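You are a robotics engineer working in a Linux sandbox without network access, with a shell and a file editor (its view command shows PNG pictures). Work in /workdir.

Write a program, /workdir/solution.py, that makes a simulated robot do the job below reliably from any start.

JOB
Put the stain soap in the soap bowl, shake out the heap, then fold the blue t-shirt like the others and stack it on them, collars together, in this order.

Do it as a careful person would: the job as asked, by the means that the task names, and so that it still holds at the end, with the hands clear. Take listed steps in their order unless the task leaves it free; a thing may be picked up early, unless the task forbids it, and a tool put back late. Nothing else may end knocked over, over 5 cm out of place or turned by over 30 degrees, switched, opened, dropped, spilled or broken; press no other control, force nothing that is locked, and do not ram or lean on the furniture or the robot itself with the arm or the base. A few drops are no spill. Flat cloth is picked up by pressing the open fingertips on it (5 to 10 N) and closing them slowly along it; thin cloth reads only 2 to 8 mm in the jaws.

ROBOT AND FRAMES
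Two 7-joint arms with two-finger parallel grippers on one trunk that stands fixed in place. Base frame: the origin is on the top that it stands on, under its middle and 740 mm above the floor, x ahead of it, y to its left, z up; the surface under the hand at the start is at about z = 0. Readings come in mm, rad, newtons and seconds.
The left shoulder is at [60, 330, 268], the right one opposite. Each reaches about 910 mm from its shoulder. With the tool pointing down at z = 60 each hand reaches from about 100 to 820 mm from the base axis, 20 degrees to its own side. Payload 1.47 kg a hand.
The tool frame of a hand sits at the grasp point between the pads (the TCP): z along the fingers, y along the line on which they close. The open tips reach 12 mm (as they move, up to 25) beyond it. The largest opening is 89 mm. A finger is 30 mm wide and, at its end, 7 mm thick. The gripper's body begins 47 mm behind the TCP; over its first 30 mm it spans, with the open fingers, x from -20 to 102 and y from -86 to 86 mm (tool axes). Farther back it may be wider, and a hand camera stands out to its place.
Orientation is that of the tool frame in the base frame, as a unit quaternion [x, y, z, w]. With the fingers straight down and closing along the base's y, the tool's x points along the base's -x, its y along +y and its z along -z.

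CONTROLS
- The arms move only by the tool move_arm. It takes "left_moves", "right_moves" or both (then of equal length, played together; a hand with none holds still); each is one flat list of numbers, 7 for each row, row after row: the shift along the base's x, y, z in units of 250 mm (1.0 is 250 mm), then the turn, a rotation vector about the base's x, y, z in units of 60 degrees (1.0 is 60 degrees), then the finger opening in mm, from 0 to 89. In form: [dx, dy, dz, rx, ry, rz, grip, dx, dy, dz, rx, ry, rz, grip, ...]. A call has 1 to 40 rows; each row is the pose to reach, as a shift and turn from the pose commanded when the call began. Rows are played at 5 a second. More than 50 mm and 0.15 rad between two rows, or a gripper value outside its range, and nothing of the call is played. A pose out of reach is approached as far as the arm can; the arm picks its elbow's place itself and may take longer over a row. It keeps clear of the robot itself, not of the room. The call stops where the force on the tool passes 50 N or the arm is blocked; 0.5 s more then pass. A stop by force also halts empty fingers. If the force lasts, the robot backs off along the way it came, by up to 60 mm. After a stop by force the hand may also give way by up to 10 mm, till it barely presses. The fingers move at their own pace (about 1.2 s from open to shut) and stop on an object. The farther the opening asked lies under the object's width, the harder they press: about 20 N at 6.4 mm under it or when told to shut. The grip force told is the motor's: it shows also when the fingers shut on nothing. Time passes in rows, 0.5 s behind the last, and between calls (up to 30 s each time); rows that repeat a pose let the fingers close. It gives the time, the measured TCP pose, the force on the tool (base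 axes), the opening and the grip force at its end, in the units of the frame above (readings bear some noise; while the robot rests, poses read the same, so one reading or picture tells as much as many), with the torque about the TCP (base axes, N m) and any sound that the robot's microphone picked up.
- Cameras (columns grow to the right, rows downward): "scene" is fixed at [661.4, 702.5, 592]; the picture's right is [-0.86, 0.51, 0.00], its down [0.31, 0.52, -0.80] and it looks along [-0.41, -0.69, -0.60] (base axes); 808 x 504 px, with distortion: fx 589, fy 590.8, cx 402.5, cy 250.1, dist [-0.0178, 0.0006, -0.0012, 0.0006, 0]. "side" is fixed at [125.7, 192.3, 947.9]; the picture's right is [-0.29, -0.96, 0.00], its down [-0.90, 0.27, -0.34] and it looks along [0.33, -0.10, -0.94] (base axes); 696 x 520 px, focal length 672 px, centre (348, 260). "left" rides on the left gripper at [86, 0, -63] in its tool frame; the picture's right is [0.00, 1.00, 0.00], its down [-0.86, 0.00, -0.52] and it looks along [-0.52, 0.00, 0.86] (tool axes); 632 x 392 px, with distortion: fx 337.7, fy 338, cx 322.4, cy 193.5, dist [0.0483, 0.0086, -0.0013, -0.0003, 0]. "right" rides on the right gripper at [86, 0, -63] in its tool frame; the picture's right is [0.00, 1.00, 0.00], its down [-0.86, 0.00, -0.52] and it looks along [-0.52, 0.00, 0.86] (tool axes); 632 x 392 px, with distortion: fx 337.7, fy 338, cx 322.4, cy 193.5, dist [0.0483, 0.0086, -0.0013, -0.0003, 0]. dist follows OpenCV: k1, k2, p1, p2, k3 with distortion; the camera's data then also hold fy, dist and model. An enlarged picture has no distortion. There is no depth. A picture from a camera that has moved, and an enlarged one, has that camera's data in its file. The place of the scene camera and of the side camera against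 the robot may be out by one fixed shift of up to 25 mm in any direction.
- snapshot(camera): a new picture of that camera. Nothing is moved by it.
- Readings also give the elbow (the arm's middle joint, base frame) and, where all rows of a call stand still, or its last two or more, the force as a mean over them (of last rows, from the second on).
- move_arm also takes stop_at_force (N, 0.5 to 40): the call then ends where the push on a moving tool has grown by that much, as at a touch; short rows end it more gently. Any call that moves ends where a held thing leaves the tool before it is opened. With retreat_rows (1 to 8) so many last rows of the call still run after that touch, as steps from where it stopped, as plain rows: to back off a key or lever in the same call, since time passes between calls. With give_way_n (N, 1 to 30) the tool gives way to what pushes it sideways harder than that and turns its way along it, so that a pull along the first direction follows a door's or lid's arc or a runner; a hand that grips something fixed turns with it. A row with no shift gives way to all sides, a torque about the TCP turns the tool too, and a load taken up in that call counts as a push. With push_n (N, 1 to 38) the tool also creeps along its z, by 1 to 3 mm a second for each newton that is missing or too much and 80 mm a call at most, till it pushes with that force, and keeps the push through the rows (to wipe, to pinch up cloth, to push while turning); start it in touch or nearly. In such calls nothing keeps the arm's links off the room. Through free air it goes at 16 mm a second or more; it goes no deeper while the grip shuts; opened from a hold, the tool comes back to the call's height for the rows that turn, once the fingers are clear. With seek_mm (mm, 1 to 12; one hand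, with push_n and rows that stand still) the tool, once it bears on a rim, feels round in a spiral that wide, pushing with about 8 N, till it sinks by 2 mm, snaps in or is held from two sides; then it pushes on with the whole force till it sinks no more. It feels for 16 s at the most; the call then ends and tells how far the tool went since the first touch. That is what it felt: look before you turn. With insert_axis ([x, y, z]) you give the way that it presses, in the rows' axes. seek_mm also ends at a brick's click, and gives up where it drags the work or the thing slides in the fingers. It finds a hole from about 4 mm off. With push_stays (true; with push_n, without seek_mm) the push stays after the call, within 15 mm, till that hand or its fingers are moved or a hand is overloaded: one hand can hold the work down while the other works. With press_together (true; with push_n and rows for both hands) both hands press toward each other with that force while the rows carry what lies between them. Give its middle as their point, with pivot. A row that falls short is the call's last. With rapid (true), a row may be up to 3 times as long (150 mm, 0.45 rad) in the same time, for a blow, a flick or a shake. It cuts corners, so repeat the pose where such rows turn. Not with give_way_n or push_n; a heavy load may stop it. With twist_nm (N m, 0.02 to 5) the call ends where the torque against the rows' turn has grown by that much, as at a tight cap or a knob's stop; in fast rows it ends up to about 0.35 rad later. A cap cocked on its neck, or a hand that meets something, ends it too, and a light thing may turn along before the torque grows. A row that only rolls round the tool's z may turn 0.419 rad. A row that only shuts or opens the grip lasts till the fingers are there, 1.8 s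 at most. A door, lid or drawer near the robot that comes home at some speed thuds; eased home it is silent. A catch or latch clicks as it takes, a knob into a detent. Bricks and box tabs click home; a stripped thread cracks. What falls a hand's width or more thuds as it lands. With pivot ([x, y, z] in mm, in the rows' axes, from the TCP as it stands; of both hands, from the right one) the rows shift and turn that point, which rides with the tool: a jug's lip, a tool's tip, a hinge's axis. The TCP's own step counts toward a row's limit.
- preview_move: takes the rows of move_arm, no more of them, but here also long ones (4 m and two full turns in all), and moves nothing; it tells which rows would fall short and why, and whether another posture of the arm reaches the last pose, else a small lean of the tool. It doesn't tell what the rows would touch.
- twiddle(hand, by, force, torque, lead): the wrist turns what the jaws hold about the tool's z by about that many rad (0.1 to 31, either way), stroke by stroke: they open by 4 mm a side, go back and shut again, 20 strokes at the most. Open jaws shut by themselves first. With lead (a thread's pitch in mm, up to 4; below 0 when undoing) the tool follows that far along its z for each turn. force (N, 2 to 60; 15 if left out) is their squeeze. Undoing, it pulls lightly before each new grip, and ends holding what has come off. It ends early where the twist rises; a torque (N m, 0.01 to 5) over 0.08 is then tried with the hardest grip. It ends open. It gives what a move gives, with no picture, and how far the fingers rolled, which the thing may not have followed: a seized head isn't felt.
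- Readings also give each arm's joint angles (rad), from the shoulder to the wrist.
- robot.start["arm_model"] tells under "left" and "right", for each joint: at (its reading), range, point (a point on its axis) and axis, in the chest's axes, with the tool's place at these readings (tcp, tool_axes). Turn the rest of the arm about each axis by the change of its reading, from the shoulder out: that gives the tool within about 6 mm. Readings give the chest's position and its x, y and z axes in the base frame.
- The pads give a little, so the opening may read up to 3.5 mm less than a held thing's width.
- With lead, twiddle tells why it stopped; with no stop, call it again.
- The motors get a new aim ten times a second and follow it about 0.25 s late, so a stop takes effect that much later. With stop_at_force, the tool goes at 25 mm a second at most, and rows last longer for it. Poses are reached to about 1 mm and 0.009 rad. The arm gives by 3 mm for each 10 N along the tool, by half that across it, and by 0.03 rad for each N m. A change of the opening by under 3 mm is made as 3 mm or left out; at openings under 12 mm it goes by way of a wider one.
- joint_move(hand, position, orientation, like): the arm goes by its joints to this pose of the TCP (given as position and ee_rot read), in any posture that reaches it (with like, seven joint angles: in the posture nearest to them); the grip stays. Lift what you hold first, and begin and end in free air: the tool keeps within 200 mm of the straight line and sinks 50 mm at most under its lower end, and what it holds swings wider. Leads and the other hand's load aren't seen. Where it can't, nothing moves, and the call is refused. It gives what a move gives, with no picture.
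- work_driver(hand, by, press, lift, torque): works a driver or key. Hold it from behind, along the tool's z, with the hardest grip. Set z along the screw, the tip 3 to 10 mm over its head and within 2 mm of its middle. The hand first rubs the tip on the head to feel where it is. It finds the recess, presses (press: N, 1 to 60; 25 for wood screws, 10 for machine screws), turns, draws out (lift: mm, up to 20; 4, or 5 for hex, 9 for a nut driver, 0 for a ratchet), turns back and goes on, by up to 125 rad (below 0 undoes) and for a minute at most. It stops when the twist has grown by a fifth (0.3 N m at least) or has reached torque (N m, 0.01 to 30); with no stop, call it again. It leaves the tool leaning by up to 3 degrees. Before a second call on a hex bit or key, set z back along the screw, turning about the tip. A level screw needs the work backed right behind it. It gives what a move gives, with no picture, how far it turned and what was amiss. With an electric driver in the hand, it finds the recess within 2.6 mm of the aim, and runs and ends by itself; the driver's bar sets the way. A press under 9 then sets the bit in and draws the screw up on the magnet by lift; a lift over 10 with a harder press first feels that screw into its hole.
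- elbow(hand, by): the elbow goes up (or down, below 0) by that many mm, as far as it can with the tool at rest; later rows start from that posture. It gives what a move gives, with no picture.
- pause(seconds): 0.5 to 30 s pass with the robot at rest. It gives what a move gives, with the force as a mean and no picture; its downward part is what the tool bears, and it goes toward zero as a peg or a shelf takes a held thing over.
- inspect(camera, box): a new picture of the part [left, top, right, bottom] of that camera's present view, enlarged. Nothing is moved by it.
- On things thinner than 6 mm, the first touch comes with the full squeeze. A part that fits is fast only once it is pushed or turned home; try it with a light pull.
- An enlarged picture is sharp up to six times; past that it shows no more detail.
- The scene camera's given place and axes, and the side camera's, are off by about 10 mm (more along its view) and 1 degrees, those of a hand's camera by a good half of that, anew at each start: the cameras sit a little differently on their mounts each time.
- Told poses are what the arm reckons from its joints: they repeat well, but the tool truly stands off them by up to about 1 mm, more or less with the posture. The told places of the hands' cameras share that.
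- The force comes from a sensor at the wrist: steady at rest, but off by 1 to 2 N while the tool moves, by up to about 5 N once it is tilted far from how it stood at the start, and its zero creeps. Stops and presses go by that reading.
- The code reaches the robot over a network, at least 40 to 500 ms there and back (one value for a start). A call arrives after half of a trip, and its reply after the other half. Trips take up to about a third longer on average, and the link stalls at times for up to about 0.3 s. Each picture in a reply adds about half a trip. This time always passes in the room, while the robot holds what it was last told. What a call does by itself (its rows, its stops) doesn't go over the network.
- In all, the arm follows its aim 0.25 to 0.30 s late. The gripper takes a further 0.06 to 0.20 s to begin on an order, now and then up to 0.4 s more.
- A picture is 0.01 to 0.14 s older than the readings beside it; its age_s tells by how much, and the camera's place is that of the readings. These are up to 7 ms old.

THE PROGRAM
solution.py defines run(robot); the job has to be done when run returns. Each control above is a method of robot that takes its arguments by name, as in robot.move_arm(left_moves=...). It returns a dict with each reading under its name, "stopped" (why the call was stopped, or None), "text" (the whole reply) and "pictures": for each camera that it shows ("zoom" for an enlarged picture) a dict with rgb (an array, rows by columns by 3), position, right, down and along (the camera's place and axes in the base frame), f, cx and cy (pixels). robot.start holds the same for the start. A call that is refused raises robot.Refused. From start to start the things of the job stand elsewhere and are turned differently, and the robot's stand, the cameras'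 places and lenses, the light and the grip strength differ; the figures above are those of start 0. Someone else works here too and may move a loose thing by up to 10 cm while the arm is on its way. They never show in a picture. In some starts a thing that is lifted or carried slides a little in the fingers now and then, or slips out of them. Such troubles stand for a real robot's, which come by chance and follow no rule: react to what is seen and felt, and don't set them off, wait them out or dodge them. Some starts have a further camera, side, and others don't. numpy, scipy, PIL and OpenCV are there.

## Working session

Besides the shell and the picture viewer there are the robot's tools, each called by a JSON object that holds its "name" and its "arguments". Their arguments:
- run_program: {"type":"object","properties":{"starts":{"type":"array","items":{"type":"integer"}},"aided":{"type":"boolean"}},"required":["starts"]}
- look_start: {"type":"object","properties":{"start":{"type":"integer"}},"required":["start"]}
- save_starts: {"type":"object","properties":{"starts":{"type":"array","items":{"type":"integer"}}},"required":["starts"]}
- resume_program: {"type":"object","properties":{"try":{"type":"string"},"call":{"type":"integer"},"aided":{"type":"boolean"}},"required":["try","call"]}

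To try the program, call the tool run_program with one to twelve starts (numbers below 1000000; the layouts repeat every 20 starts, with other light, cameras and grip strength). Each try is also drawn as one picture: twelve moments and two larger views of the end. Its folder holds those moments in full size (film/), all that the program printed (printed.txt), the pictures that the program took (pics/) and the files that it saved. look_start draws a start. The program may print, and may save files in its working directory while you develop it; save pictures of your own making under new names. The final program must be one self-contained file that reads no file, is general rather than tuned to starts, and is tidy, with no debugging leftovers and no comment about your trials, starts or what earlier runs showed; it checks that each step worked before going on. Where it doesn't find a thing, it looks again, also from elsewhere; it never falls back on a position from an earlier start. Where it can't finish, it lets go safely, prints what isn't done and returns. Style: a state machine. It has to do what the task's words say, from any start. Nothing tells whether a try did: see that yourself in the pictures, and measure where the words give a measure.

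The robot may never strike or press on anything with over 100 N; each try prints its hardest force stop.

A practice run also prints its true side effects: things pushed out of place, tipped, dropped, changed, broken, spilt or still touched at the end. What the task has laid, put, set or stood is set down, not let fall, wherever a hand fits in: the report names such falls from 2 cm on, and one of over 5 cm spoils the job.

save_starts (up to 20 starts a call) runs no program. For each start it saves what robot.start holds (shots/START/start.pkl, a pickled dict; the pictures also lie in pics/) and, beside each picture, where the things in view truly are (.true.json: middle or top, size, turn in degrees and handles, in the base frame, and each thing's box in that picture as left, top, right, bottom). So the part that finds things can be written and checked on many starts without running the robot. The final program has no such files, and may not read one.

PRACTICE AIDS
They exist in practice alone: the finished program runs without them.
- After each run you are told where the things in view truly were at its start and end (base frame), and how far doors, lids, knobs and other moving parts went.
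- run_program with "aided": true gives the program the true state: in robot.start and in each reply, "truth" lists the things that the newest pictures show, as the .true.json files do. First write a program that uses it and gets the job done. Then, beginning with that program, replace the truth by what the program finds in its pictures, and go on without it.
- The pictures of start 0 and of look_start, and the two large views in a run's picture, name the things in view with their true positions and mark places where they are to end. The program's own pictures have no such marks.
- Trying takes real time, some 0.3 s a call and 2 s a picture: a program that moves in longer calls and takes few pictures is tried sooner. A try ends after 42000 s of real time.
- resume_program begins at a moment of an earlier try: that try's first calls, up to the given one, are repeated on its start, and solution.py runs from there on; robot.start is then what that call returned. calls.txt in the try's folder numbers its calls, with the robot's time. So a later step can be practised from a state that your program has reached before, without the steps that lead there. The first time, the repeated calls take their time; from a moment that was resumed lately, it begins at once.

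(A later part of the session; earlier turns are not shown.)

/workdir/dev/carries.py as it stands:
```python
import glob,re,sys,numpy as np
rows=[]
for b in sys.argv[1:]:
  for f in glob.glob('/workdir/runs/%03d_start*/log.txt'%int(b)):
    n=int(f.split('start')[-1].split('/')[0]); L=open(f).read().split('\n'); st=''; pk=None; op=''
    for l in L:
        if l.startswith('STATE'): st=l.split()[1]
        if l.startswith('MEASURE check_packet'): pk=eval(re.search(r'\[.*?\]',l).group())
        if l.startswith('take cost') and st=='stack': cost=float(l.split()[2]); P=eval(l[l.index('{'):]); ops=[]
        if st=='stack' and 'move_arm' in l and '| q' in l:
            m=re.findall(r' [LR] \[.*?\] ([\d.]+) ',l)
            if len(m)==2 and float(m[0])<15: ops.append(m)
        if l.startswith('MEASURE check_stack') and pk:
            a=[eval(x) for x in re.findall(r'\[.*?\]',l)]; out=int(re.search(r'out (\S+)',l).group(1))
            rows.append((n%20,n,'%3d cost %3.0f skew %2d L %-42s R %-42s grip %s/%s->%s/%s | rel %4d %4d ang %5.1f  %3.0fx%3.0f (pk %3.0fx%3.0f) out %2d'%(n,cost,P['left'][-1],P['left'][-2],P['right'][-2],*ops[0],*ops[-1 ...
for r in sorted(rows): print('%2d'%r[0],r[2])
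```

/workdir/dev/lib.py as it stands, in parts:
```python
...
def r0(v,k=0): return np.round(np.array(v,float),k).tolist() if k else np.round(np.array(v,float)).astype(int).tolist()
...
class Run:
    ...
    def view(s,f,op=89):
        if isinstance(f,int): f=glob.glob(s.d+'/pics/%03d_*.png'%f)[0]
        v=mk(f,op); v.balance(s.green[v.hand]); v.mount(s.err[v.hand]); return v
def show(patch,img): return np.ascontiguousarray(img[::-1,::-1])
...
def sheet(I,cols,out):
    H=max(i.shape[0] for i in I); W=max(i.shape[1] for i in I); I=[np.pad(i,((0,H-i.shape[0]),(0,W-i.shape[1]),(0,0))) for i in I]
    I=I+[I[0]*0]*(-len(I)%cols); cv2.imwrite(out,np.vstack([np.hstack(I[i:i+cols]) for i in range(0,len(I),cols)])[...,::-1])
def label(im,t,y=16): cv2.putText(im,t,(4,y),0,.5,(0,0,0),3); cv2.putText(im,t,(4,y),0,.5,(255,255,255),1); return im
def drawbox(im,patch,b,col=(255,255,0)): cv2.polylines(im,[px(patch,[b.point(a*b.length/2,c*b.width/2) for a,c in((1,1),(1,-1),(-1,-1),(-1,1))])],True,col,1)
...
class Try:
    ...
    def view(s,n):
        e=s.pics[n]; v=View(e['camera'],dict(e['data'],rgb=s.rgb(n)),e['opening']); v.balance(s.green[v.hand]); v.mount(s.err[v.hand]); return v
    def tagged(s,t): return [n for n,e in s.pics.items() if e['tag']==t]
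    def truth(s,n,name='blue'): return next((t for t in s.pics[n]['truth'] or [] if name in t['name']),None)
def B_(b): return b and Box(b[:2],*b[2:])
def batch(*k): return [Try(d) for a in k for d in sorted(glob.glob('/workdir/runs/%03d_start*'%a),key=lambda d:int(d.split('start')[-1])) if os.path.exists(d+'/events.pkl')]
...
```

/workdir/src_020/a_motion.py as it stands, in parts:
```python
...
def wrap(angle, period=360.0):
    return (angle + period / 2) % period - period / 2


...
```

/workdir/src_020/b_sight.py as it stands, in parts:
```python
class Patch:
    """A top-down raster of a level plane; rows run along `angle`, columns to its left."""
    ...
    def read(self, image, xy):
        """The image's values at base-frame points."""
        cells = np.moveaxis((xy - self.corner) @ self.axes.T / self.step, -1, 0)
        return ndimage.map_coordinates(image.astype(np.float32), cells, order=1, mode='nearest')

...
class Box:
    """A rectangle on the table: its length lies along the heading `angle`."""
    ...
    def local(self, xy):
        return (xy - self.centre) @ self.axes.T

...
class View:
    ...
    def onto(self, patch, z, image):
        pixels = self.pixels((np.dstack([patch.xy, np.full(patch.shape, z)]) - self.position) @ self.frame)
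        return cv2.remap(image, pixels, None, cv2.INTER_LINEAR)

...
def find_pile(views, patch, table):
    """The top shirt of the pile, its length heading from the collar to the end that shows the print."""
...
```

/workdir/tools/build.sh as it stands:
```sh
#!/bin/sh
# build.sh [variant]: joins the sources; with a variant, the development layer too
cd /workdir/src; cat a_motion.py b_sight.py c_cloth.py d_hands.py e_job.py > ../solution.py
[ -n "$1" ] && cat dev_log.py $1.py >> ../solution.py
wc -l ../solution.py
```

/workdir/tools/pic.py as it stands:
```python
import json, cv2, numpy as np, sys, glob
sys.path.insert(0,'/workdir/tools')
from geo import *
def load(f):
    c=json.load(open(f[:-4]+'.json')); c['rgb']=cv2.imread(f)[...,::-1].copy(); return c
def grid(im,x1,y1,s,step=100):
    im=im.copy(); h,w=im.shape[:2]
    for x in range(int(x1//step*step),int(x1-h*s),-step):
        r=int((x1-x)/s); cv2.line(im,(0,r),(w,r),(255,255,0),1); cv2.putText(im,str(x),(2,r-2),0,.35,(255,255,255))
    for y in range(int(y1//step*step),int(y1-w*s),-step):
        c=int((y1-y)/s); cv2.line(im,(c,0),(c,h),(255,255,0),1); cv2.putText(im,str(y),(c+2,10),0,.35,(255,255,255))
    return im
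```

```bash
cd /workdir; J=/tmp/bash_jobs.1000/1041ccf40cc7; ls $J; cat $J/rc 2>/dev/null; tail -25 $J/stdout | cut -c1-160; cat dev/t_spots.py; ps aux | grep python | head
```

```text
pid
rc
stderr
stdout
waiter
0
then open_out
let_go
END 421.6 real 67
FAKE END 12 [-197, 345] [204, 189]
 1 15.9s [190, 20, 30]    haz   0 pinch   9 rest  59 carry  28 L [0, 5, -22]    R [5, 6, 2]      | [190, 20, 30]    haz   0 pinch   9 rest  59 carry  28 L [0, 5
 2 24.8s [410, -270, 90]  haz   0 pinch  46 rest  31 carry  86 L [0, -12, 1]    R [4, -16, -6]   | [400, -220, 90]  haz   0 pinch  23 rest  31 carry  62 L [1, -
 3 22.7s [210, -140, 20]  haz   1 pinch  26 rest  57 carry  54 L [5, -12, 11]   R [2, -9, -2]    | [210, -140, 20]  haz   1 pinch  26 rest  57 carry  54 L [5, -
 4 12.6s [190, 30, 10]    haz   0 pinch  15 rest  23 carry  19 L [5, 0, -13]    R [7, 0, 3]      | [190, 30, 10]    haz   0 pinch  15 rest  23 carry  19 L [5, 0
 6 17.1s [180, -10, 0]    haz   0 pinch  17 rest  24 carry  22 L [5, -5, -11]   R [8, -2, 11]    | [180, -10, 0]    haz   0 pinch  17 rest  24 carry  22 L [5, -
 9 20.1s [190, -80, 10]   haz   1 pinch  20 rest  32 carry  37 L [1, -12, -9]   R [4, -9, 3]     | [190, -80, 10]   haz   1 pinch  20 rest  32 carry  37 L [1, -
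11 23.7s [160, -10, 0]    haz   0 pinch  17 rest  25 carry  37 L [8, -6, -17]   R [8, -5, 14]    | [160, -10, 0]    haz   0 pinch  17 rest  25 carry  37 L [8, -
12 25.0s [420, -210, 90]  haz   0 pinch  26 rest  31 carry  77 L [5, -9, 12]    R [3, -15, -7]   | [420, -210, 90]  haz   0 pinch  26 rest  31 carry  77 L [5, -
13 26.6s [190, -50, 0]    haz   1 pinch  19 rest  25 carry  40 L [5, -10, -11]  R [6, -6, 1]     | [190, -60, 10]   haz   0 pinch  17 rest  24 carry  42 L [3, -
14 11.9s [160, -50, 0]    haz  15 pinch  20 rest  40 carry  33 L [4, -7, -18]   R [6, -6, 8]     | [160, -40, 0]    haz  12 pinch  20 rest  33 carry  32 L [5, -
17 30.0s [170, 30, 0]     haz   0 pinch  18 rest  26 carry  27 L [2, 0, -11]    R [4, 2, 7]      | [170, 30, 0]     haz   0 pinch  18 rest  26 carry  27 L [2, 0
19 27.7s [190, 40, 0]     haz   0 pinch  17 rest  20 carry  31 L [2, 0, -2]     R [8, 0, 13]     | [190, 40, 0]     haz   0 pinch  17 rest  20 carry  31 L [2, 0
 0  8.4s [200, 40, 10]    haz   2 pinch  15 rest  26 carry  18 L [4, 0, -12]    R [8, 2, 3]      | [200, 40, 10]    haz   2 pinch  15 rest  26 carry  18 L [4, 0
 5 22.0s [190, -80, 10]   haz   1 pinch  20 rest  33 carry  47 L [8, -8, 27]    R [2, -7, 2]     | [190, -80, 10]   haz   1 pinch  20 rest  33 carry  47 L [8, -
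 7 12.5s [150, -10, 0]    haz   3 pinch  17 rest  27 carry  32 L [3, -7, -8]    R [8, -3, 16]    | [150, -10, 0]    haz   3 pinch  17 rest  27 carry  32 L [3, -
 8 11.7s [190, -30, -10]  haz   1 pinch  15 rest  23 carry  42 L [8, -10, -6]   R [8, -4, 18]    | [190, -30, -10]  haz   1 pinch  15 rest  23 carry  42 L [8, -
10 19.9s [200, 0, 10]     haz   2 pinch  15 rest  20 carry  23 L [5, -2, -18]   R [5, 0, 3]      | [200, 0, 10]     haz   2 pinch  15 rest  20 carry  23 L [5, -
15 30.4s [210, -100, 20]  haz   1 pinch  16 rest  42 carry  33 L [8, -9, 15]    R [0, -6, 1]     | [210, -100, 20]  haz   1 pinch  16 rest  42 carry  33 L [8, -
16 14.6s [180, 30, 20]    haz   7 pinch  13 rest  50 carry  21 L [3, -1, -19]   R [8, 2, 0]      | [180, 30, 20]    haz   7 pinch  13 rest  50 carry  21 L [3, -
18  7.0s [160, 20, 20]    haz   8 pinch  12 rest  38 carry  20 L [8, 0, 20]     R [7, 2, 3]      | [160, 20, 20]    haz   8 pinch  12 rest  38 carry  20 L [8, 0
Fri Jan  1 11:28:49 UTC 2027
exec(open('/workdir/dev/lib.py').read())
seen=set()
for T in batch(19,18):
    k=int(T.name)%20
    if k in seen or (sys.argv[1:] and str(k) not in sys.argv[1:]): continue
    seen.add(k); J=job_of(T); t=time.time(); J.choose_spots(); t=time.time()-t; old=B_([e for e in T.E if e['kind']=='spot'][0]['box']); row=[]
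    for s in (old,J.spot):
        H=J.hands; pk=Box(s.point(85,0),s.angle,236,205); c=H.plan_carry(pk,{k:pk.point(-pk.length/2,k*74) for k in (1,-1)},J.pile)
        half=np.array(FLAT,float); out=np.r_[half,half*[1,-1]]@s.axes+s.centre
        row.append('%-16s haz %3.0f pinch %3.0f rest %3.0f carry %3.0f L %-14s R %-14s'%(r0([*s.centre,s.angle]),J.hazard(out),H.plan_packet_pinch(s,J.pile).cost,J.rehearse_folding(s,1e9)-H.plan_packet_pinch(s,J.pile).cost,c.cost,*[r0(o.x[:3]) for o in c.options.values()]))
    print('%2d %4.1fs'%(k,t),' | '.join(row),flush=True)
agent    14778 33.3  0.0   4320  2624 ?        S    11:29   0:00 grep python
```

```bash
cd /workdir && mkdir -p src_021 && cp src/*.py src_021/ && tools/build.sh v021 && python -c "import solution"
```

```text
1603 ../solution.py
```

{"name": "run_program", "arguments": {"starts": [392,412,432,452,382,402,363,375,361,371,365,369], "aided": true}}

```text
start 392: the program ran to its end; ended at 569 s after 241 calls; force stops 0; side effects: none; picture: runs/021_start392/film.png
truly, at the start (base frame, mm): stain soap middle [586.0, 172.0, 13.0], turned -96.0 degrees; bowl top [125.0, -153.0, 5.0], turned -119.0 degrees; blue painting t-shirt middle [410.0, 200.0, 35.0], its own corners (two of the hem, then the upper outer ends) [[419.0, 280.0, 2.0], [433.0, 203.0, 1.0], [310.0, 190.0, 1.0], [486.0, 255.0, 3.0]], the middle of its top edge [351.0, 111.0, 2.0], 17% lying open
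truly, at the end (base frame, mm): stain soap middle [133.0, -149.0, 18.0], turned 29.0 degrees; bowl top [125.0, -153.0, 5.0], turned -119.0 degrees; blue painting t-shirt middle [501.0, -25.0, 32.0], its own corners (two of the hem, then the upper outer ends) [[623.0, -5.0, 6.0], [574.0, 22.0, 1.0], [418.0, -31.0, 1.0], [530.0, -23.0, 54.0]], the middle of its top edge [441.0, -85.0, 2.0], 19% lying open
Trouble in carrying the soap: stopped in row 7 (right hand): the held thing left the tool; the commanded pose is now the measured one
Trouble in carrying the soap: stopped in row 5 (right hand): the held thing left the tool; the commanded pose is now the measured one

start 412: the program ran to its end; ended at 475 s after 192 calls; force stops 0; side effects: none; picture: runs/021_start412/film.png
truly, at the start (base frame, mm): stain soap middle [586.0, 172.0, 13.0], turned -96.0 degrees; bowl top [125.0, -153.0, 5.0], turned -119.0 degrees; blue painting t-shirt middle [410.0, 200.0, 35.0], its own corners (two of the hem, then the upper outer ends) [[419.0, 280.0, 2.0], [433.0, 202.0, 1.0], [310.0, 190.0, 1.0], [486.0, 255.0, 3.0]], the middle of its top edge [351.0, 111.0, 2.0], 17% lying open
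truly, at the end (base frame, mm): stain soap middle [131.0, -149.0, 18.0], turned 39.0 degrees; bowl top [125.0, -153.0, 5.0], turned -119.0 degrees; blue painting t-shirt middle [473.0, 9.0, 21.0], its own corners (two of the hem, then the upper outer ends) [[552.0, -13.0, 2.0], [466.0, 122.0, 2.0], [390.0, -56.0, 7.0], [552.0, -50.0, 14.0]], the middle of its top edge [404.0, -16.0, 15.0], 24% lying open

start 432: the program ran to its end; ended at 469 s after 192 calls; force stops 0; side effects: none; picture: runs/021_start432/film.png
truly, at the start (base frame, mm): stain soap middle [586.0, 172.0, 13.0], turned -96.0 degrees; bowl top [125.0, -153.0, 5.0], turned -119.0 degrees; blue painting t-shirt middle [410.0, 200.0, 35.0], its own corners (two of the hem, then the upper outer ends) [[419.0, 280.0, 2.0], [433.0, 202.0, 1.0], [310.0, 190.0, 1.0], [486.0, 255.0, 3.0]], the middle of its top edge [351.0, 111.0, 2.0], 17% lying open; soap bowl middle [125.0, -153.0, 18.0], turned -119.0 degrees
truly, at the end (base frame, mm): stain soap middle [129.0, -149.0, 18.0], turned 38.0 degrees; bowl top [125.0, -153.0, 5.0], turned -119.0 degrees; blue painting t-shirt middle [495.0, -10.0, 26.0], its own corners (two of the hem, then the upper outer ends) [[607.0, 62.0, 2.0], [532.0, 22.0, 2.0], [438.0, 12.0, 12.0], [557.0, -74.0, 1.0]], the middle of its top edge [391.0, -26.0, 7.0], 21% lying open

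start 452: the program ran to its end; ended at 472 s after 190 calls; force stops 0; side effects: none; picture: runs/021_start452/film.png
truly, at the start (base frame, mm): stain soap middle [586.0, 172.0, 13.0], turned -96.0 degrees; bowl top [125.0, -153.0, 5.0], turned -119.0 degrees; blue painting t-shirt middle [410.0, 200.0, 35.0], its own corners (two of the hem, then the upper outer ends) [[419.0, 280.0, 2.0], [433.0, 202.0, 1.0], [310.0, 190.0, 1.0], [486.0, 255.0, 3.0]], the middle of its top edge [351.0, 111.0, 2.0], 17% lying open; soap bowl middle [125.0, -153.0, 18.0], turned -119.0 degrees
truly, at the end (base frame, mm): stain soap middle [133.0, -147.0, 18.0], turned 39.0 degrees; bowl top [125.0, -153.0, 5.0], turned -119.0 degrees; blue painting t-shirt middle [451.0, -29.0, 27.0], its own corners (two of the hem, then the upper outer ends) [[367.0, -54.0, 3.0], [393.0, -79.0, 36.0], [438.0, -8.0, 27.0], [500.0, -64.0, 1.0]], the middle of its top edge [438.0, -82.0, 49.0], 17% lying open

start 382: the program ran to its end; ended at 503 s after 194 calls; force stops 0; side effects: none; picture: runs/021_start382/film.png
truly, at the start (base frame, mm): stain soap middle [559.0, 149.0, 13.0], turned -105.0 degrees; bowl top [119.0, -149.0, 5.0], turned -53.0 degrees; blue painting t-shirt middle [422.0, 212.0, 35.0], its own corners (two of the hem, then the upper outer ends) [[412.0, 292.0, 2.0], [443.0, 221.0, 1.0], [327.0, 179.0, 1.0], [483.0, 284.0, 3.0]], the middle of its top edge [386.0, 112.0, 2.0], 17% lying open; soap bowl middle [119.0, -149.0, 18.0], turned -53.0 degrees
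truly, at the end (base frame, mm): stain soap middle [124.0, -145.0, 18.0], turned 30.0 degrees; bowl top [119.0, -149.0, 5.0], turned -53.0 degrees; blue painting t-shirt middle [490.0, -20.0, 27.0], its own corners (two of the hem, then the upper outer ends) [[637.0, -66.0, 14.0], [552.0, 39.0, 1.0], [414.0, 15.0, 6.0], [495.0, -86.0, 7.0]], the middle of its top edge [430.0, -40.0, 20.0], 20% lying open

start 402: the program ran to its end; ended at 466 s after 193 calls; force stops 0; side effects: none; picture: runs/021_start402/film.png
truly, at the start (base frame, mm): stain soap middle [559.0, 149.0, 13.0], turned -105.0 degrees; bowl top [119.0, -149.0, 5.0], turned -53.0 degrees; blue painting t-shirt middle [422.0, 212.0, 35.0], its own corners (two of the hem, then the upper outer ends) [[412.0, 292.0, 2.0], [443.0, 221.0, 1.0], [327.0, 179.0, 1.0], [483.0, 285.0, 3.0]], the middle of its top edge [386.0, 112.0, 2.0], 17% lying open
truly, at the end (base frame, mm): stain soap middle [126.0, -145.0, 18.0], turned 31.0 degrees; bowl top [119.0, -149.0, 5.0], turned -53.0 degrees; blue painting t-shirt middle [488.0, -27.0, 24.0], its own corners (two of the hem, then the upper outer ends) [[655.0, -60.0, 2.0], [588.0, 40.0, 2.0], [446.0, 0.0, 9.0], [507.0, -80.0, 9.0]], the middle of its top edge [368.0, -20.0, 21.0], 22% lying open

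start 363: the program ran to its end; ended at 432 s after 172 calls; force stops 0; side effects: none; picture: runs/021_start363/film.png
truly, at the start (base frame, mm): stain soap middle [445.0, -253.0, 13.0], turned -134.0 degrees; bowl top [241.0, 172.0, 5.0], turned 150.0 degrees; blue painting t-shirt middle [516.0, -133.0, 35.0], its own corners (two of the hem, then the upper outer ends) [[597.0, -136.0, 2.0], [521.0, -155.0, 1.0], [499.0, -34.0, 1.0], [578.0, -205.0, 3.0]], the middle of its top edge [423.0, -81.0, 2.0], 17% lying open; soap bowl middle [241.0, 172.0, 18.0], turned 150.0 degrees; folded red t-shirt middle [520.0, -513.0, 31.0], turned 97.0 degrees; folded yellow t-shirt middle [510.0, -514.0, 10.0], turned 96.0 degrees
truly, at the end (base frame, mm): stain soap middle [244.0, 174.0, 18.0], turned -135.0 degrees; bowl top [241.0, 172.0, 5.0], turned 150.0 degrees; blue painting t-shirt middle [455.0, -135.0, 25.0], its own corners (two of the hem, then the upper outer ends) [[435.0, -129.0, 4.0], [414.0, -200.0, 17.0], [476.0, -149.0, 33.0], [539.0, -151.0, 1.0]], the middle of its top edge [409.0, -217.0, 32.0], 19% lying open; small canvas middle [380.0, 570.0, 129.0], turned -3.0 degrees; folded red t-shirt middle [520.0, -512.0, 31.0], turned 97.0 degrees

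start 375: the program ran to its end; ended at 447 s after 176 calls; force stops 0; side effects: none; picture: runs/021_start375/film.png
truly, at the start (base frame, mm): stain soap middle [501.0, -285.0, 13.0], turned -142.0 degrees; bowl top [159.0, 183.0, 5.0], turned 176.0 degrees; blue painting t-shirt middle [523.0, -45.0, 35.0], its own corners (two of the hem, then the upper outer ends) [[602.0, -30.0, 2.0], [533.0, -66.0, 1.0], [483.0, 46.0, 1.0], [599.0, -101.0, 3.0]], the middle of its top edge [421.0, -17.0, 2.0], 17% lying open; folded red t-shirt middle [509.0, -480.0, 31.0], turned 106.0 degrees; folded yellow t-shirt middle [500.0, -484.0, 10.0], turned 104.0 degrees; soap bowl middle [159.0, 183.0, 18.0], turned 176.0 degrees
truly, at the end (base frame, mm): stain soap middle [163.0, 180.0, 18.0], turned 128.0 degrees; bowl top [159.0, 183.0, 5.0], turned 176.0 degrees; blue painting t-shirt middle [483.0, 52.0, 28.0], its own corners (two of the hem, then the upper outer ends) [[576.0, 44.0, 2.0], [529.0, 76.0, 20.0], [462.0, 76.0, 22.0], [554.0, 1.0, 1.0]], the middle of its top edge [447.0, -27.0, 4.0], 18% lying open; small canvas middle [380.0, 570.0, 129.0], turned -3.0 degrees; folded red t-shirt middle [509.0, -480.0, 31.0], turned 106.0 degrees; folded yellow t-shirt middle [500.0, -484.0, 10.0], turned 104.0 degrees

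start 361: the program ran to its end; ended at 652 s after 239 calls; force stops 0; side effects: none; picture: runs/021_start361/film.png
truly, at the start (base frame, mm): stain soap middle [472.0, 70.0, 13.0], turned -159.0 degrees; bowl top [180.0, 511.0, 5.0], turned 169.0 degrees; blue painting t-shirt middle [523.0, 277.0, 35.0], its own corners (two of the hem, then the upper outer ends) [[601.0, 297.0, 2.0], [534.0, 257.0, 1.0], [478.0, 367.0, 1.0], [602.0, 226.0, 3.0]], the middle of its top edge [419.0, 300.0, 2.0], 17% lying open; soap bowl middle [180.0, 511.0, 18.0], turned 169.0 degrees; folded red t-shirt middle [523.0, -167.0, 31.0], turned 88.0 degrees; folded yellow t-shirt middle [517.0, -161.0, 10.0], turned 87.0 degrees; small canvas middle [380.0, 870.0, 129.0], turned -3.0 degrees
truly, at the end (base frame, mm): stain soap middle [181.0, 512.0, 18.0], turned 66.0 degrees; bowl top [180.0, 511.0, 5.0], turned 169.0 degrees; blue painting t-shirt middle [529.0, -160.0, 55.0], its own corners (two of the hem, then the upper outer ends) [[408.0, -178.0, 48.0], [409.0, -130.0, 51.0], [586.0, -99.0, 51.0], [568.0, -225.0, 51.0]], the middle of its top edge [414.0, -136.0, 58.0], 25% lying open; soap bowl middle [180.0, 511.0, 18.0], turned 169.0 degrees
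Trouble in lay_flat: too little cloth in the jaws

start 371: the program ran to its end; ended at 418 s after 172 calls; force stops 0; side effects: none; picture: runs/021_start371/film.png
truly, at the start (base frame, mm): stain soap middle [499.0, -306.0, 13.0], turned -162.0 degrees; bowl top [263.0, 270.0, 5.0], turned -171.0 degrees; blue painting t-shirt middle [486.0, -85.0, 35.0], its own corners (two of the hem, then the upper outer ends) [[561.0, -114.0, 2.0], [483.0, -108.0, 1.0], [500.0, 14.0, 1.0], [521.0, -173.0, 3.0]], the middle of its top edge [414.0, -7.0, 2.0], 18% lying open; soap bowl middle [263.0, 270.0, 18.0], turned -171.0 degrees; folded red t-shirt middle [513.0, -505.0, 31.0], turned 102.0 degrees; folded yellow t-shirt middle [503.0, -508.0, 10.0], turned 101.0 degrees
truly, at the end (base frame, mm): stain soap middle [266.0, 267.0, 18.0], turned 153.0 degrees; bowl top [263.0, 270.0, 5.0], turned -171.0 degrees; blue painting t-shirt middle [480.0, -24.0, 30.0], its own corners (two of the hem, then the upper outer ends) [[484.0, -44.0, 2.0], [459.0, -53.0, 1.0], [490.0, -3.0, 48.0], [547.0, -12.0, 1.0]], the middle of its top edge [458.0, -94.0, 2.0], 17% lying open; small canvas middle [380.0, 570.0, 129.0], turned -3.0 degrees; soap bowl middle [263.0, 270.0, 18.0], turned -171.0 degrees; folded red t-shirt middle [513.0, -505.0, 31.0], turned 102.0 degrees; folded yellow t-shirt middle [503.0, -508.0, 10.0], turned 101.0 degrees

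start 365: the program ran to its end; ended at 416 s after 172 calls; force stops 0; side effects: none; picture: runs/021_start365/film.png
truly, at the start (base frame, mm): stain soap middle [449.0, -253.0, 13.0], turned 117.0 degrees; bowl top [249.0, 212.0, 5.0], turned -178.0 degrees; blue painting t-shirt middle [508.0, -43.0, 35.0], its own corners (two of the hem, then the upper outer ends) [[586.0, -60.0, 2.0], [509.0, -66.0, 1.0], [507.0, 57.0, 1.0], [555.0, -125.0, 3.0]], the middle of its top edge [425.0, 24.0, 2.0], 17% lying open; soap bowl middle [249.0, 212.0, 18.0], turned -178.0 degrees; folded red t-shirt middle [491.0, -531.0, 31.0], turned 114.0 degrees; folded yellow t-shirt middle [483.0, -530.0, 10.0], turned 112.0 degrees
truly, at the end (base frame, mm): stain soap middle [252.0, 214.0, 18.0], turned 161.0 degrees; bowl top [249.0, 212.0, 5.0], turned -178.0 degrees; blue painting t-shirt middle [477.0, -73.0, 29.0], its own corners (two of the hem, then the upper outer ends) [[508.0, -2.0, 1.0], [463.0, -64.0, 1.0], [476.0, -86.0, 23.0], [589.0, -75.0, 2.0]], the middle of its top edge [409.0, -81.0, 1.0], 18% lying open; small canvas middle [380.0, 570.0, 129.0], turned -3.0 degrees; folded red t-shirt middle [491.0, -531.0, 31.0], turned 114.0 degrees; soap bowl middle [249.0, 212.0, 18.0], turned -178.0 degrees; folded yellow t-shirt middle [483.0, -530.0, 10.0], turned 112.0 degrees

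start 369: the program ran to its end; ended at 549 s after 217 calls; force stops 0; side effects: none; picture: runs/021_start369/film.png
truly, at the start (base frame, mm): stain soap middle [472.0, -263.0, 13.0], turned 5.0 degrees; bowl top [210.0, 205.0, 5.0], turned -166.0 degrees; blue painting t-shirt middle [544.0, -21.0, 35.0], its own corners (two of the hem, then the upper outer ends) [[623.0, -37.0, 2.0], [545.0, -44.0, 1.0], [542.0, 79.0, 1.0], [593.0, -102.0, 3.0]], the middle of its top edge [460.0, 45.0, 2.0], 17% lying open; soap bowl middle [210.0, 205.0, 18.0], turned -166.0 degrees; folded red t-shirt middle [479.0, -444.0, 31.0], turned 72.0 degrees; folded yellow t-shirt middle [474.0, -437.0, 10.0], turned 71.0 degrees
truly, at the end (base frame, mm): stain soap middle [215.0, 203.0, 18.0], turned -40.0 degrees; bowl top [210.0, 205.0, 5.0], turned -166.0 degrees; blue painting t-shirt middle [442.0, -35.0, 28.0], its own corners (two of the hem, then the upper outer ends) [[342.0, -50.0, 3.0], [399.0, -82.0, 17.0], [474.0, -46.0, 38.0], [470.0, -34.0, 8.0]], the middle of its top edge [406.0, -70.0, 23.0], 17% lying open; small canvas middle [380.0, 570.0, 129.0], turned -3.0 degrees; folded red t-shirt middle [479.0, -444.0, 31.0], turned 72.0 degrees; folded yellow t-shirt middle [474.0, -437.0, 10.0], turned 71.0 degrees; soap bowl middle [210.0, 205.0, 18.0], turned -166.0 degrees
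```

```bash
cd /workdir && python dev/carries.py 21 && for s in 392 412 432 452 382 402 363 375 361 371 365 369; do echo "$s: $(grep -E '^STATE' runs/021_start$s/log.txt | awk '{print $2}' | grep -vE 'size_up|check_' | tr '\n' ' ') | $(grep PACKET runs/021_start$s/log.txt | cut -c15- | tr '\n' ';') $(grep -E '^END' runs/021_start$s/log.txt)"; done; python - <<'E'
exec(open('/workdir/dev/lib.py').read())
I=[]
for T in batch(21):
    n=T.tagged('end')[-2]; v=T.view(n); m=[e for e in T.E if e['kind']=='measure'][-1]; b=B_(m['pile']); s=B_(m['shape']); t=T.truth(n)
    q=Patch(b.centre,(160,160),.8,b.angle); im=show(q,v.onto(q,60,v.rgb)); drawbox(im,q,Box(b.centre,b.angle,244,215),(255,80,80)); I.append(label(im,T.name))
    p=T.tagged('pile'); p=p and find_pile([T.view(p[-1])],Patch(b.centre,300,2.),T.table)
    print(T.name,'%dx%d'%(s.length,s.width),'top',t['top_z'],'neck',r0(s.local(np.array(t['neck'][:2]))),'pile after fetch',p and (r0(b.local(p.centre)),r0(wrap(p.angle-b.angle),1),r0([p.length,p.width])))
sheet(I,4,'/workdir/view/a.png')
E
```

```text
 1 361 cost  26 skew  0 L [0, 2, -20, 29, -10, -17, 17, -1, -9]      R [5, 6, 2, 20, 3, 0, 14, 13, 0]             grip 6.4/9.0->4.5/6.7 | rel    2    6 ang  -2.2  227x200 (pk 238x193) out  9
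 2 382 cost  60 skew 24 L [0, 6, 3, 29, -20, -3, -7, -30, 2]         R [4, -6, 0, 47, -43, 2, 42, -11, -3]        grip 8.3/11.2->7.7/9.6 | rel    3    5 ang   3.8  227x193 (pk 238x188) out 10
 2 402 cost  56 skew 24 L [7, -1, -2, 31, -22, -4, -11, -29, 0]      R [2, -9, -6, 44, -38, -17, 32, -20, -16]    grip 9.2/9.2->8.1/8.1 | rel   -3   -1 ang   1.9  227x186 (pk 231x184) out 15
 3 363 cost  49 skew 12 L [7, -12, 18, 43, -51, 21, 23, -35, 16]     R [0, -11, 3, 27, 6, -2, 21, 4, 6]           grip 9.3/8.4->8.7/7.1 | rel   -5    8 ang   5.6  232x204 (pk 239x207) out 12
 5 365 cost  38 skew  0 L [6, -5, -11, 12, -64, -7, 0, -58, -17]     R [7, -3, 2, 17, -1, 4, 21, -4, 0]           grip 10.0/10.3->9.2/8.8 | rel   -3    0 ang  -0.6  232x208 (pk 239x198) out 10
 9 369 cost  38 skew 24 L [4, -7, -14, 54, -15, -26, 28, -9, -21]    R [3, -6, 6, 15, -2, 12, 15, 18, 0]          grip 6.6/7.7->5.9/6.6 | rel   -2    6 ang   1.2  229x218 (pk 241x209) out 11
11 371 cost  39 skew 12 L [5, 0, -14, 20, -49, -26, 16, -38, -22]    R [7, 2, 8, 23, 6, 8, 25, 2, 18]             grip 6.5/8.8->5.1/8.5 | rel    2   -1 ang   0.1  236x208 (pk 240x198) out  4
12 392 cost  71 skew 12 L [3, 4, -1, 4, -26, -7, -21, -43, 2]        R [3, -11, -8, 35, -58, -9, 47, -34, -15]    grip 8.4/9.3->7.5/7.5 | rel   -5   -5 ang  -0.8  227x212 (pk 240x206) out 14
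12 412 cost  71 skew 12 L [6, 0, 2, 20, -29, 3, -20, -42, 7]         R [3, -7, -10, 38, -63, -19, 43, -28, -21]   grip 8.4/8.8->7.1/7.6 | rel   -2   -8 ang  -4.0  224x211 (pk 229x200) out 15
12 432 cost  74 skew 12 L [3, 0, 5, 20, -38, 3, -24, -45, 7]         R [4, -10, -11, 44, -63, -11, 44, -30, -15]  grip 8.4/9.9->7.8/8.7 | rel   -4   -4 ang  -4.2  231x197 (pk 238x189) out  6
12 452 cost  78 skew 12 L [4, 1, 13, 22, -32, 30, -15, -48, 5]       R [8, -11, -9, 30, -59, -24, 48, -38, -11]   grip 9.6/8.3->8.8/7.5 | rel    1  -13 ang  -3.4  227x213 (pk 234x197) out 10
15 375 cost  34 skew  0 L [5, -11, -20, 21, -57, -28, 11, -35, -19]  R [6, -9, 5, 18, -4, 10, 25, -2, -1]         grip 8.3/10.4->7.2/9.7 | rel   -4    2 ang  -2.7  232x217 (pk 233x204) out  8
392: survey put_soap put_soap put_soap put_soap shake_out lay_flat turn_round lay_flat fold_side fold_side fold_half stack pat fetch  | -11 fill 0.961;-1 fill 0.945;-0 fill 0.942; END 569.3 real 8796
412: survey put_soap shake_out lay_flat turn_round lay_flat fold_side fold_side fold_half stack pat fetch  | -10 fill 0.974;-0 fill 0.954;-1 fill 0.950; END 474.7 real 8694
432: survey put_soap shake_out lay_flat turn_round lay_flat fold_side fold_side fold_half stack pat fetch  | -5 fill 0.980;-9 fill 0.960;-8 fill 0.954; END 468.9 real 8537
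452: survey put_soap shake_out lay_flat turn_round lay_flat fold_side fold_side fold_half stack pat fetch  | -8 fill 0.965;-5 fill 0.949;-6 fill 0.950; END 471.4 real 8669
382: survey put_soap shake_out lay_flat turn_round lay_flat fold_side fold_side fold_half stack pat fetch  | -4 fill 0.971;-5 fill 0.967;-7 fill 0.967; END 502.8 real 8659
402: survey put_soap shake_out lay_flat turn_round lay_flat fold_side fold_side fold_half stack pat fetch  | -0 fill 0.961;-0 fill 0.963;-6 fill 0.952; END 465.6 real 8527
363: survey put_soap shake_out lay_flat fold_side fold_side fold_half stack pat fetch  | -10 fill 0.969;-3 fill 0.974;-4 fill 0.972; END 431.9 real 7690
375: survey put_soap shake_out lay_flat fold_side fold_side fold_half stack pat fetch  | -11 fill 0.970;-7 fill 0.958;-7 fill 0.954; END 447.1 real 8143
361: survey put_soap shake_out lay_flat turn_round lay_flat turn_round lay_flat turn_round lay_flat fold_side fold_side fold_half stack pat  | -9 fill 0.979;-6 fill 0.976;-5 fill 0.964; END 651.5 real 10080
371: survey put_soap shake_out lay_flat fold_side fold_side fold_half stack pat fetch  | -12 fill 0.970;-11 fill 0.974;-11 fill 0.971; END 418.0 real 7519
365: survey put_soap shake_out lay_flat fold_side fold_side fold_half stack pat fetch  | -9 fill 0.974;-5 fill 0.954;-5 fill 0.950; END 416.0 real 7626
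369: survey put_soap put_soap shake_out lay_flat turn_round lay_flat fold_side fold_side fold_half stack pat fetch  | -12 fill 0.963;-4 fill 0.964;-4 fill 0.961; END 549.3 real 8743
361 228x201 top 76.0 neck [-109, 10] pile after fetch []
363 236x203 top 77.0 neck [-98, 16] pile after fetch ([0, 0], -0.2, [227, 205])
365 233x209 top 74.0 neck [-103, 3] pile after fetch ([0, 0], -0.1, [227, 206])
369 231x217 top 72.0 neck [-106, 1] pile after fetch ([-1, 0], -0.1, [227, 205])
371 236x208 top 73.0 neck [-109, 3] pile after fetch ([0, 0], -0.1, [227, 206])
375 233x216 top 73.0 neck [-113, 7] pile after fetch ([-1, 0], -0.0, [227, 205])
382 231x194 top 75.0 neck [-107, 15] pile after fetch ([0, 1], 0.4, [227, 204])
392 228x214 top 76.0 neck [-97, 21] pile after fetch ([0, 0], 0.1, [227, 205])
402 231x191 top 77.0 neck [-100, 17] pile after fetch ([0, 0], 0.1, [227, 202])
412 223x213 top 85.0 neck [-110, 13] pile after fetch ([0, 0], -0.0, [227, 204])
432 232x197 top 82.0 neck [-99, 14] pile after fetch ([0, 0], -0.0, [227, 205])
452 229x209 top 78.0 neck [-94, 21] pile after fetch ([0, 0], 0.2, [228, 206])
```

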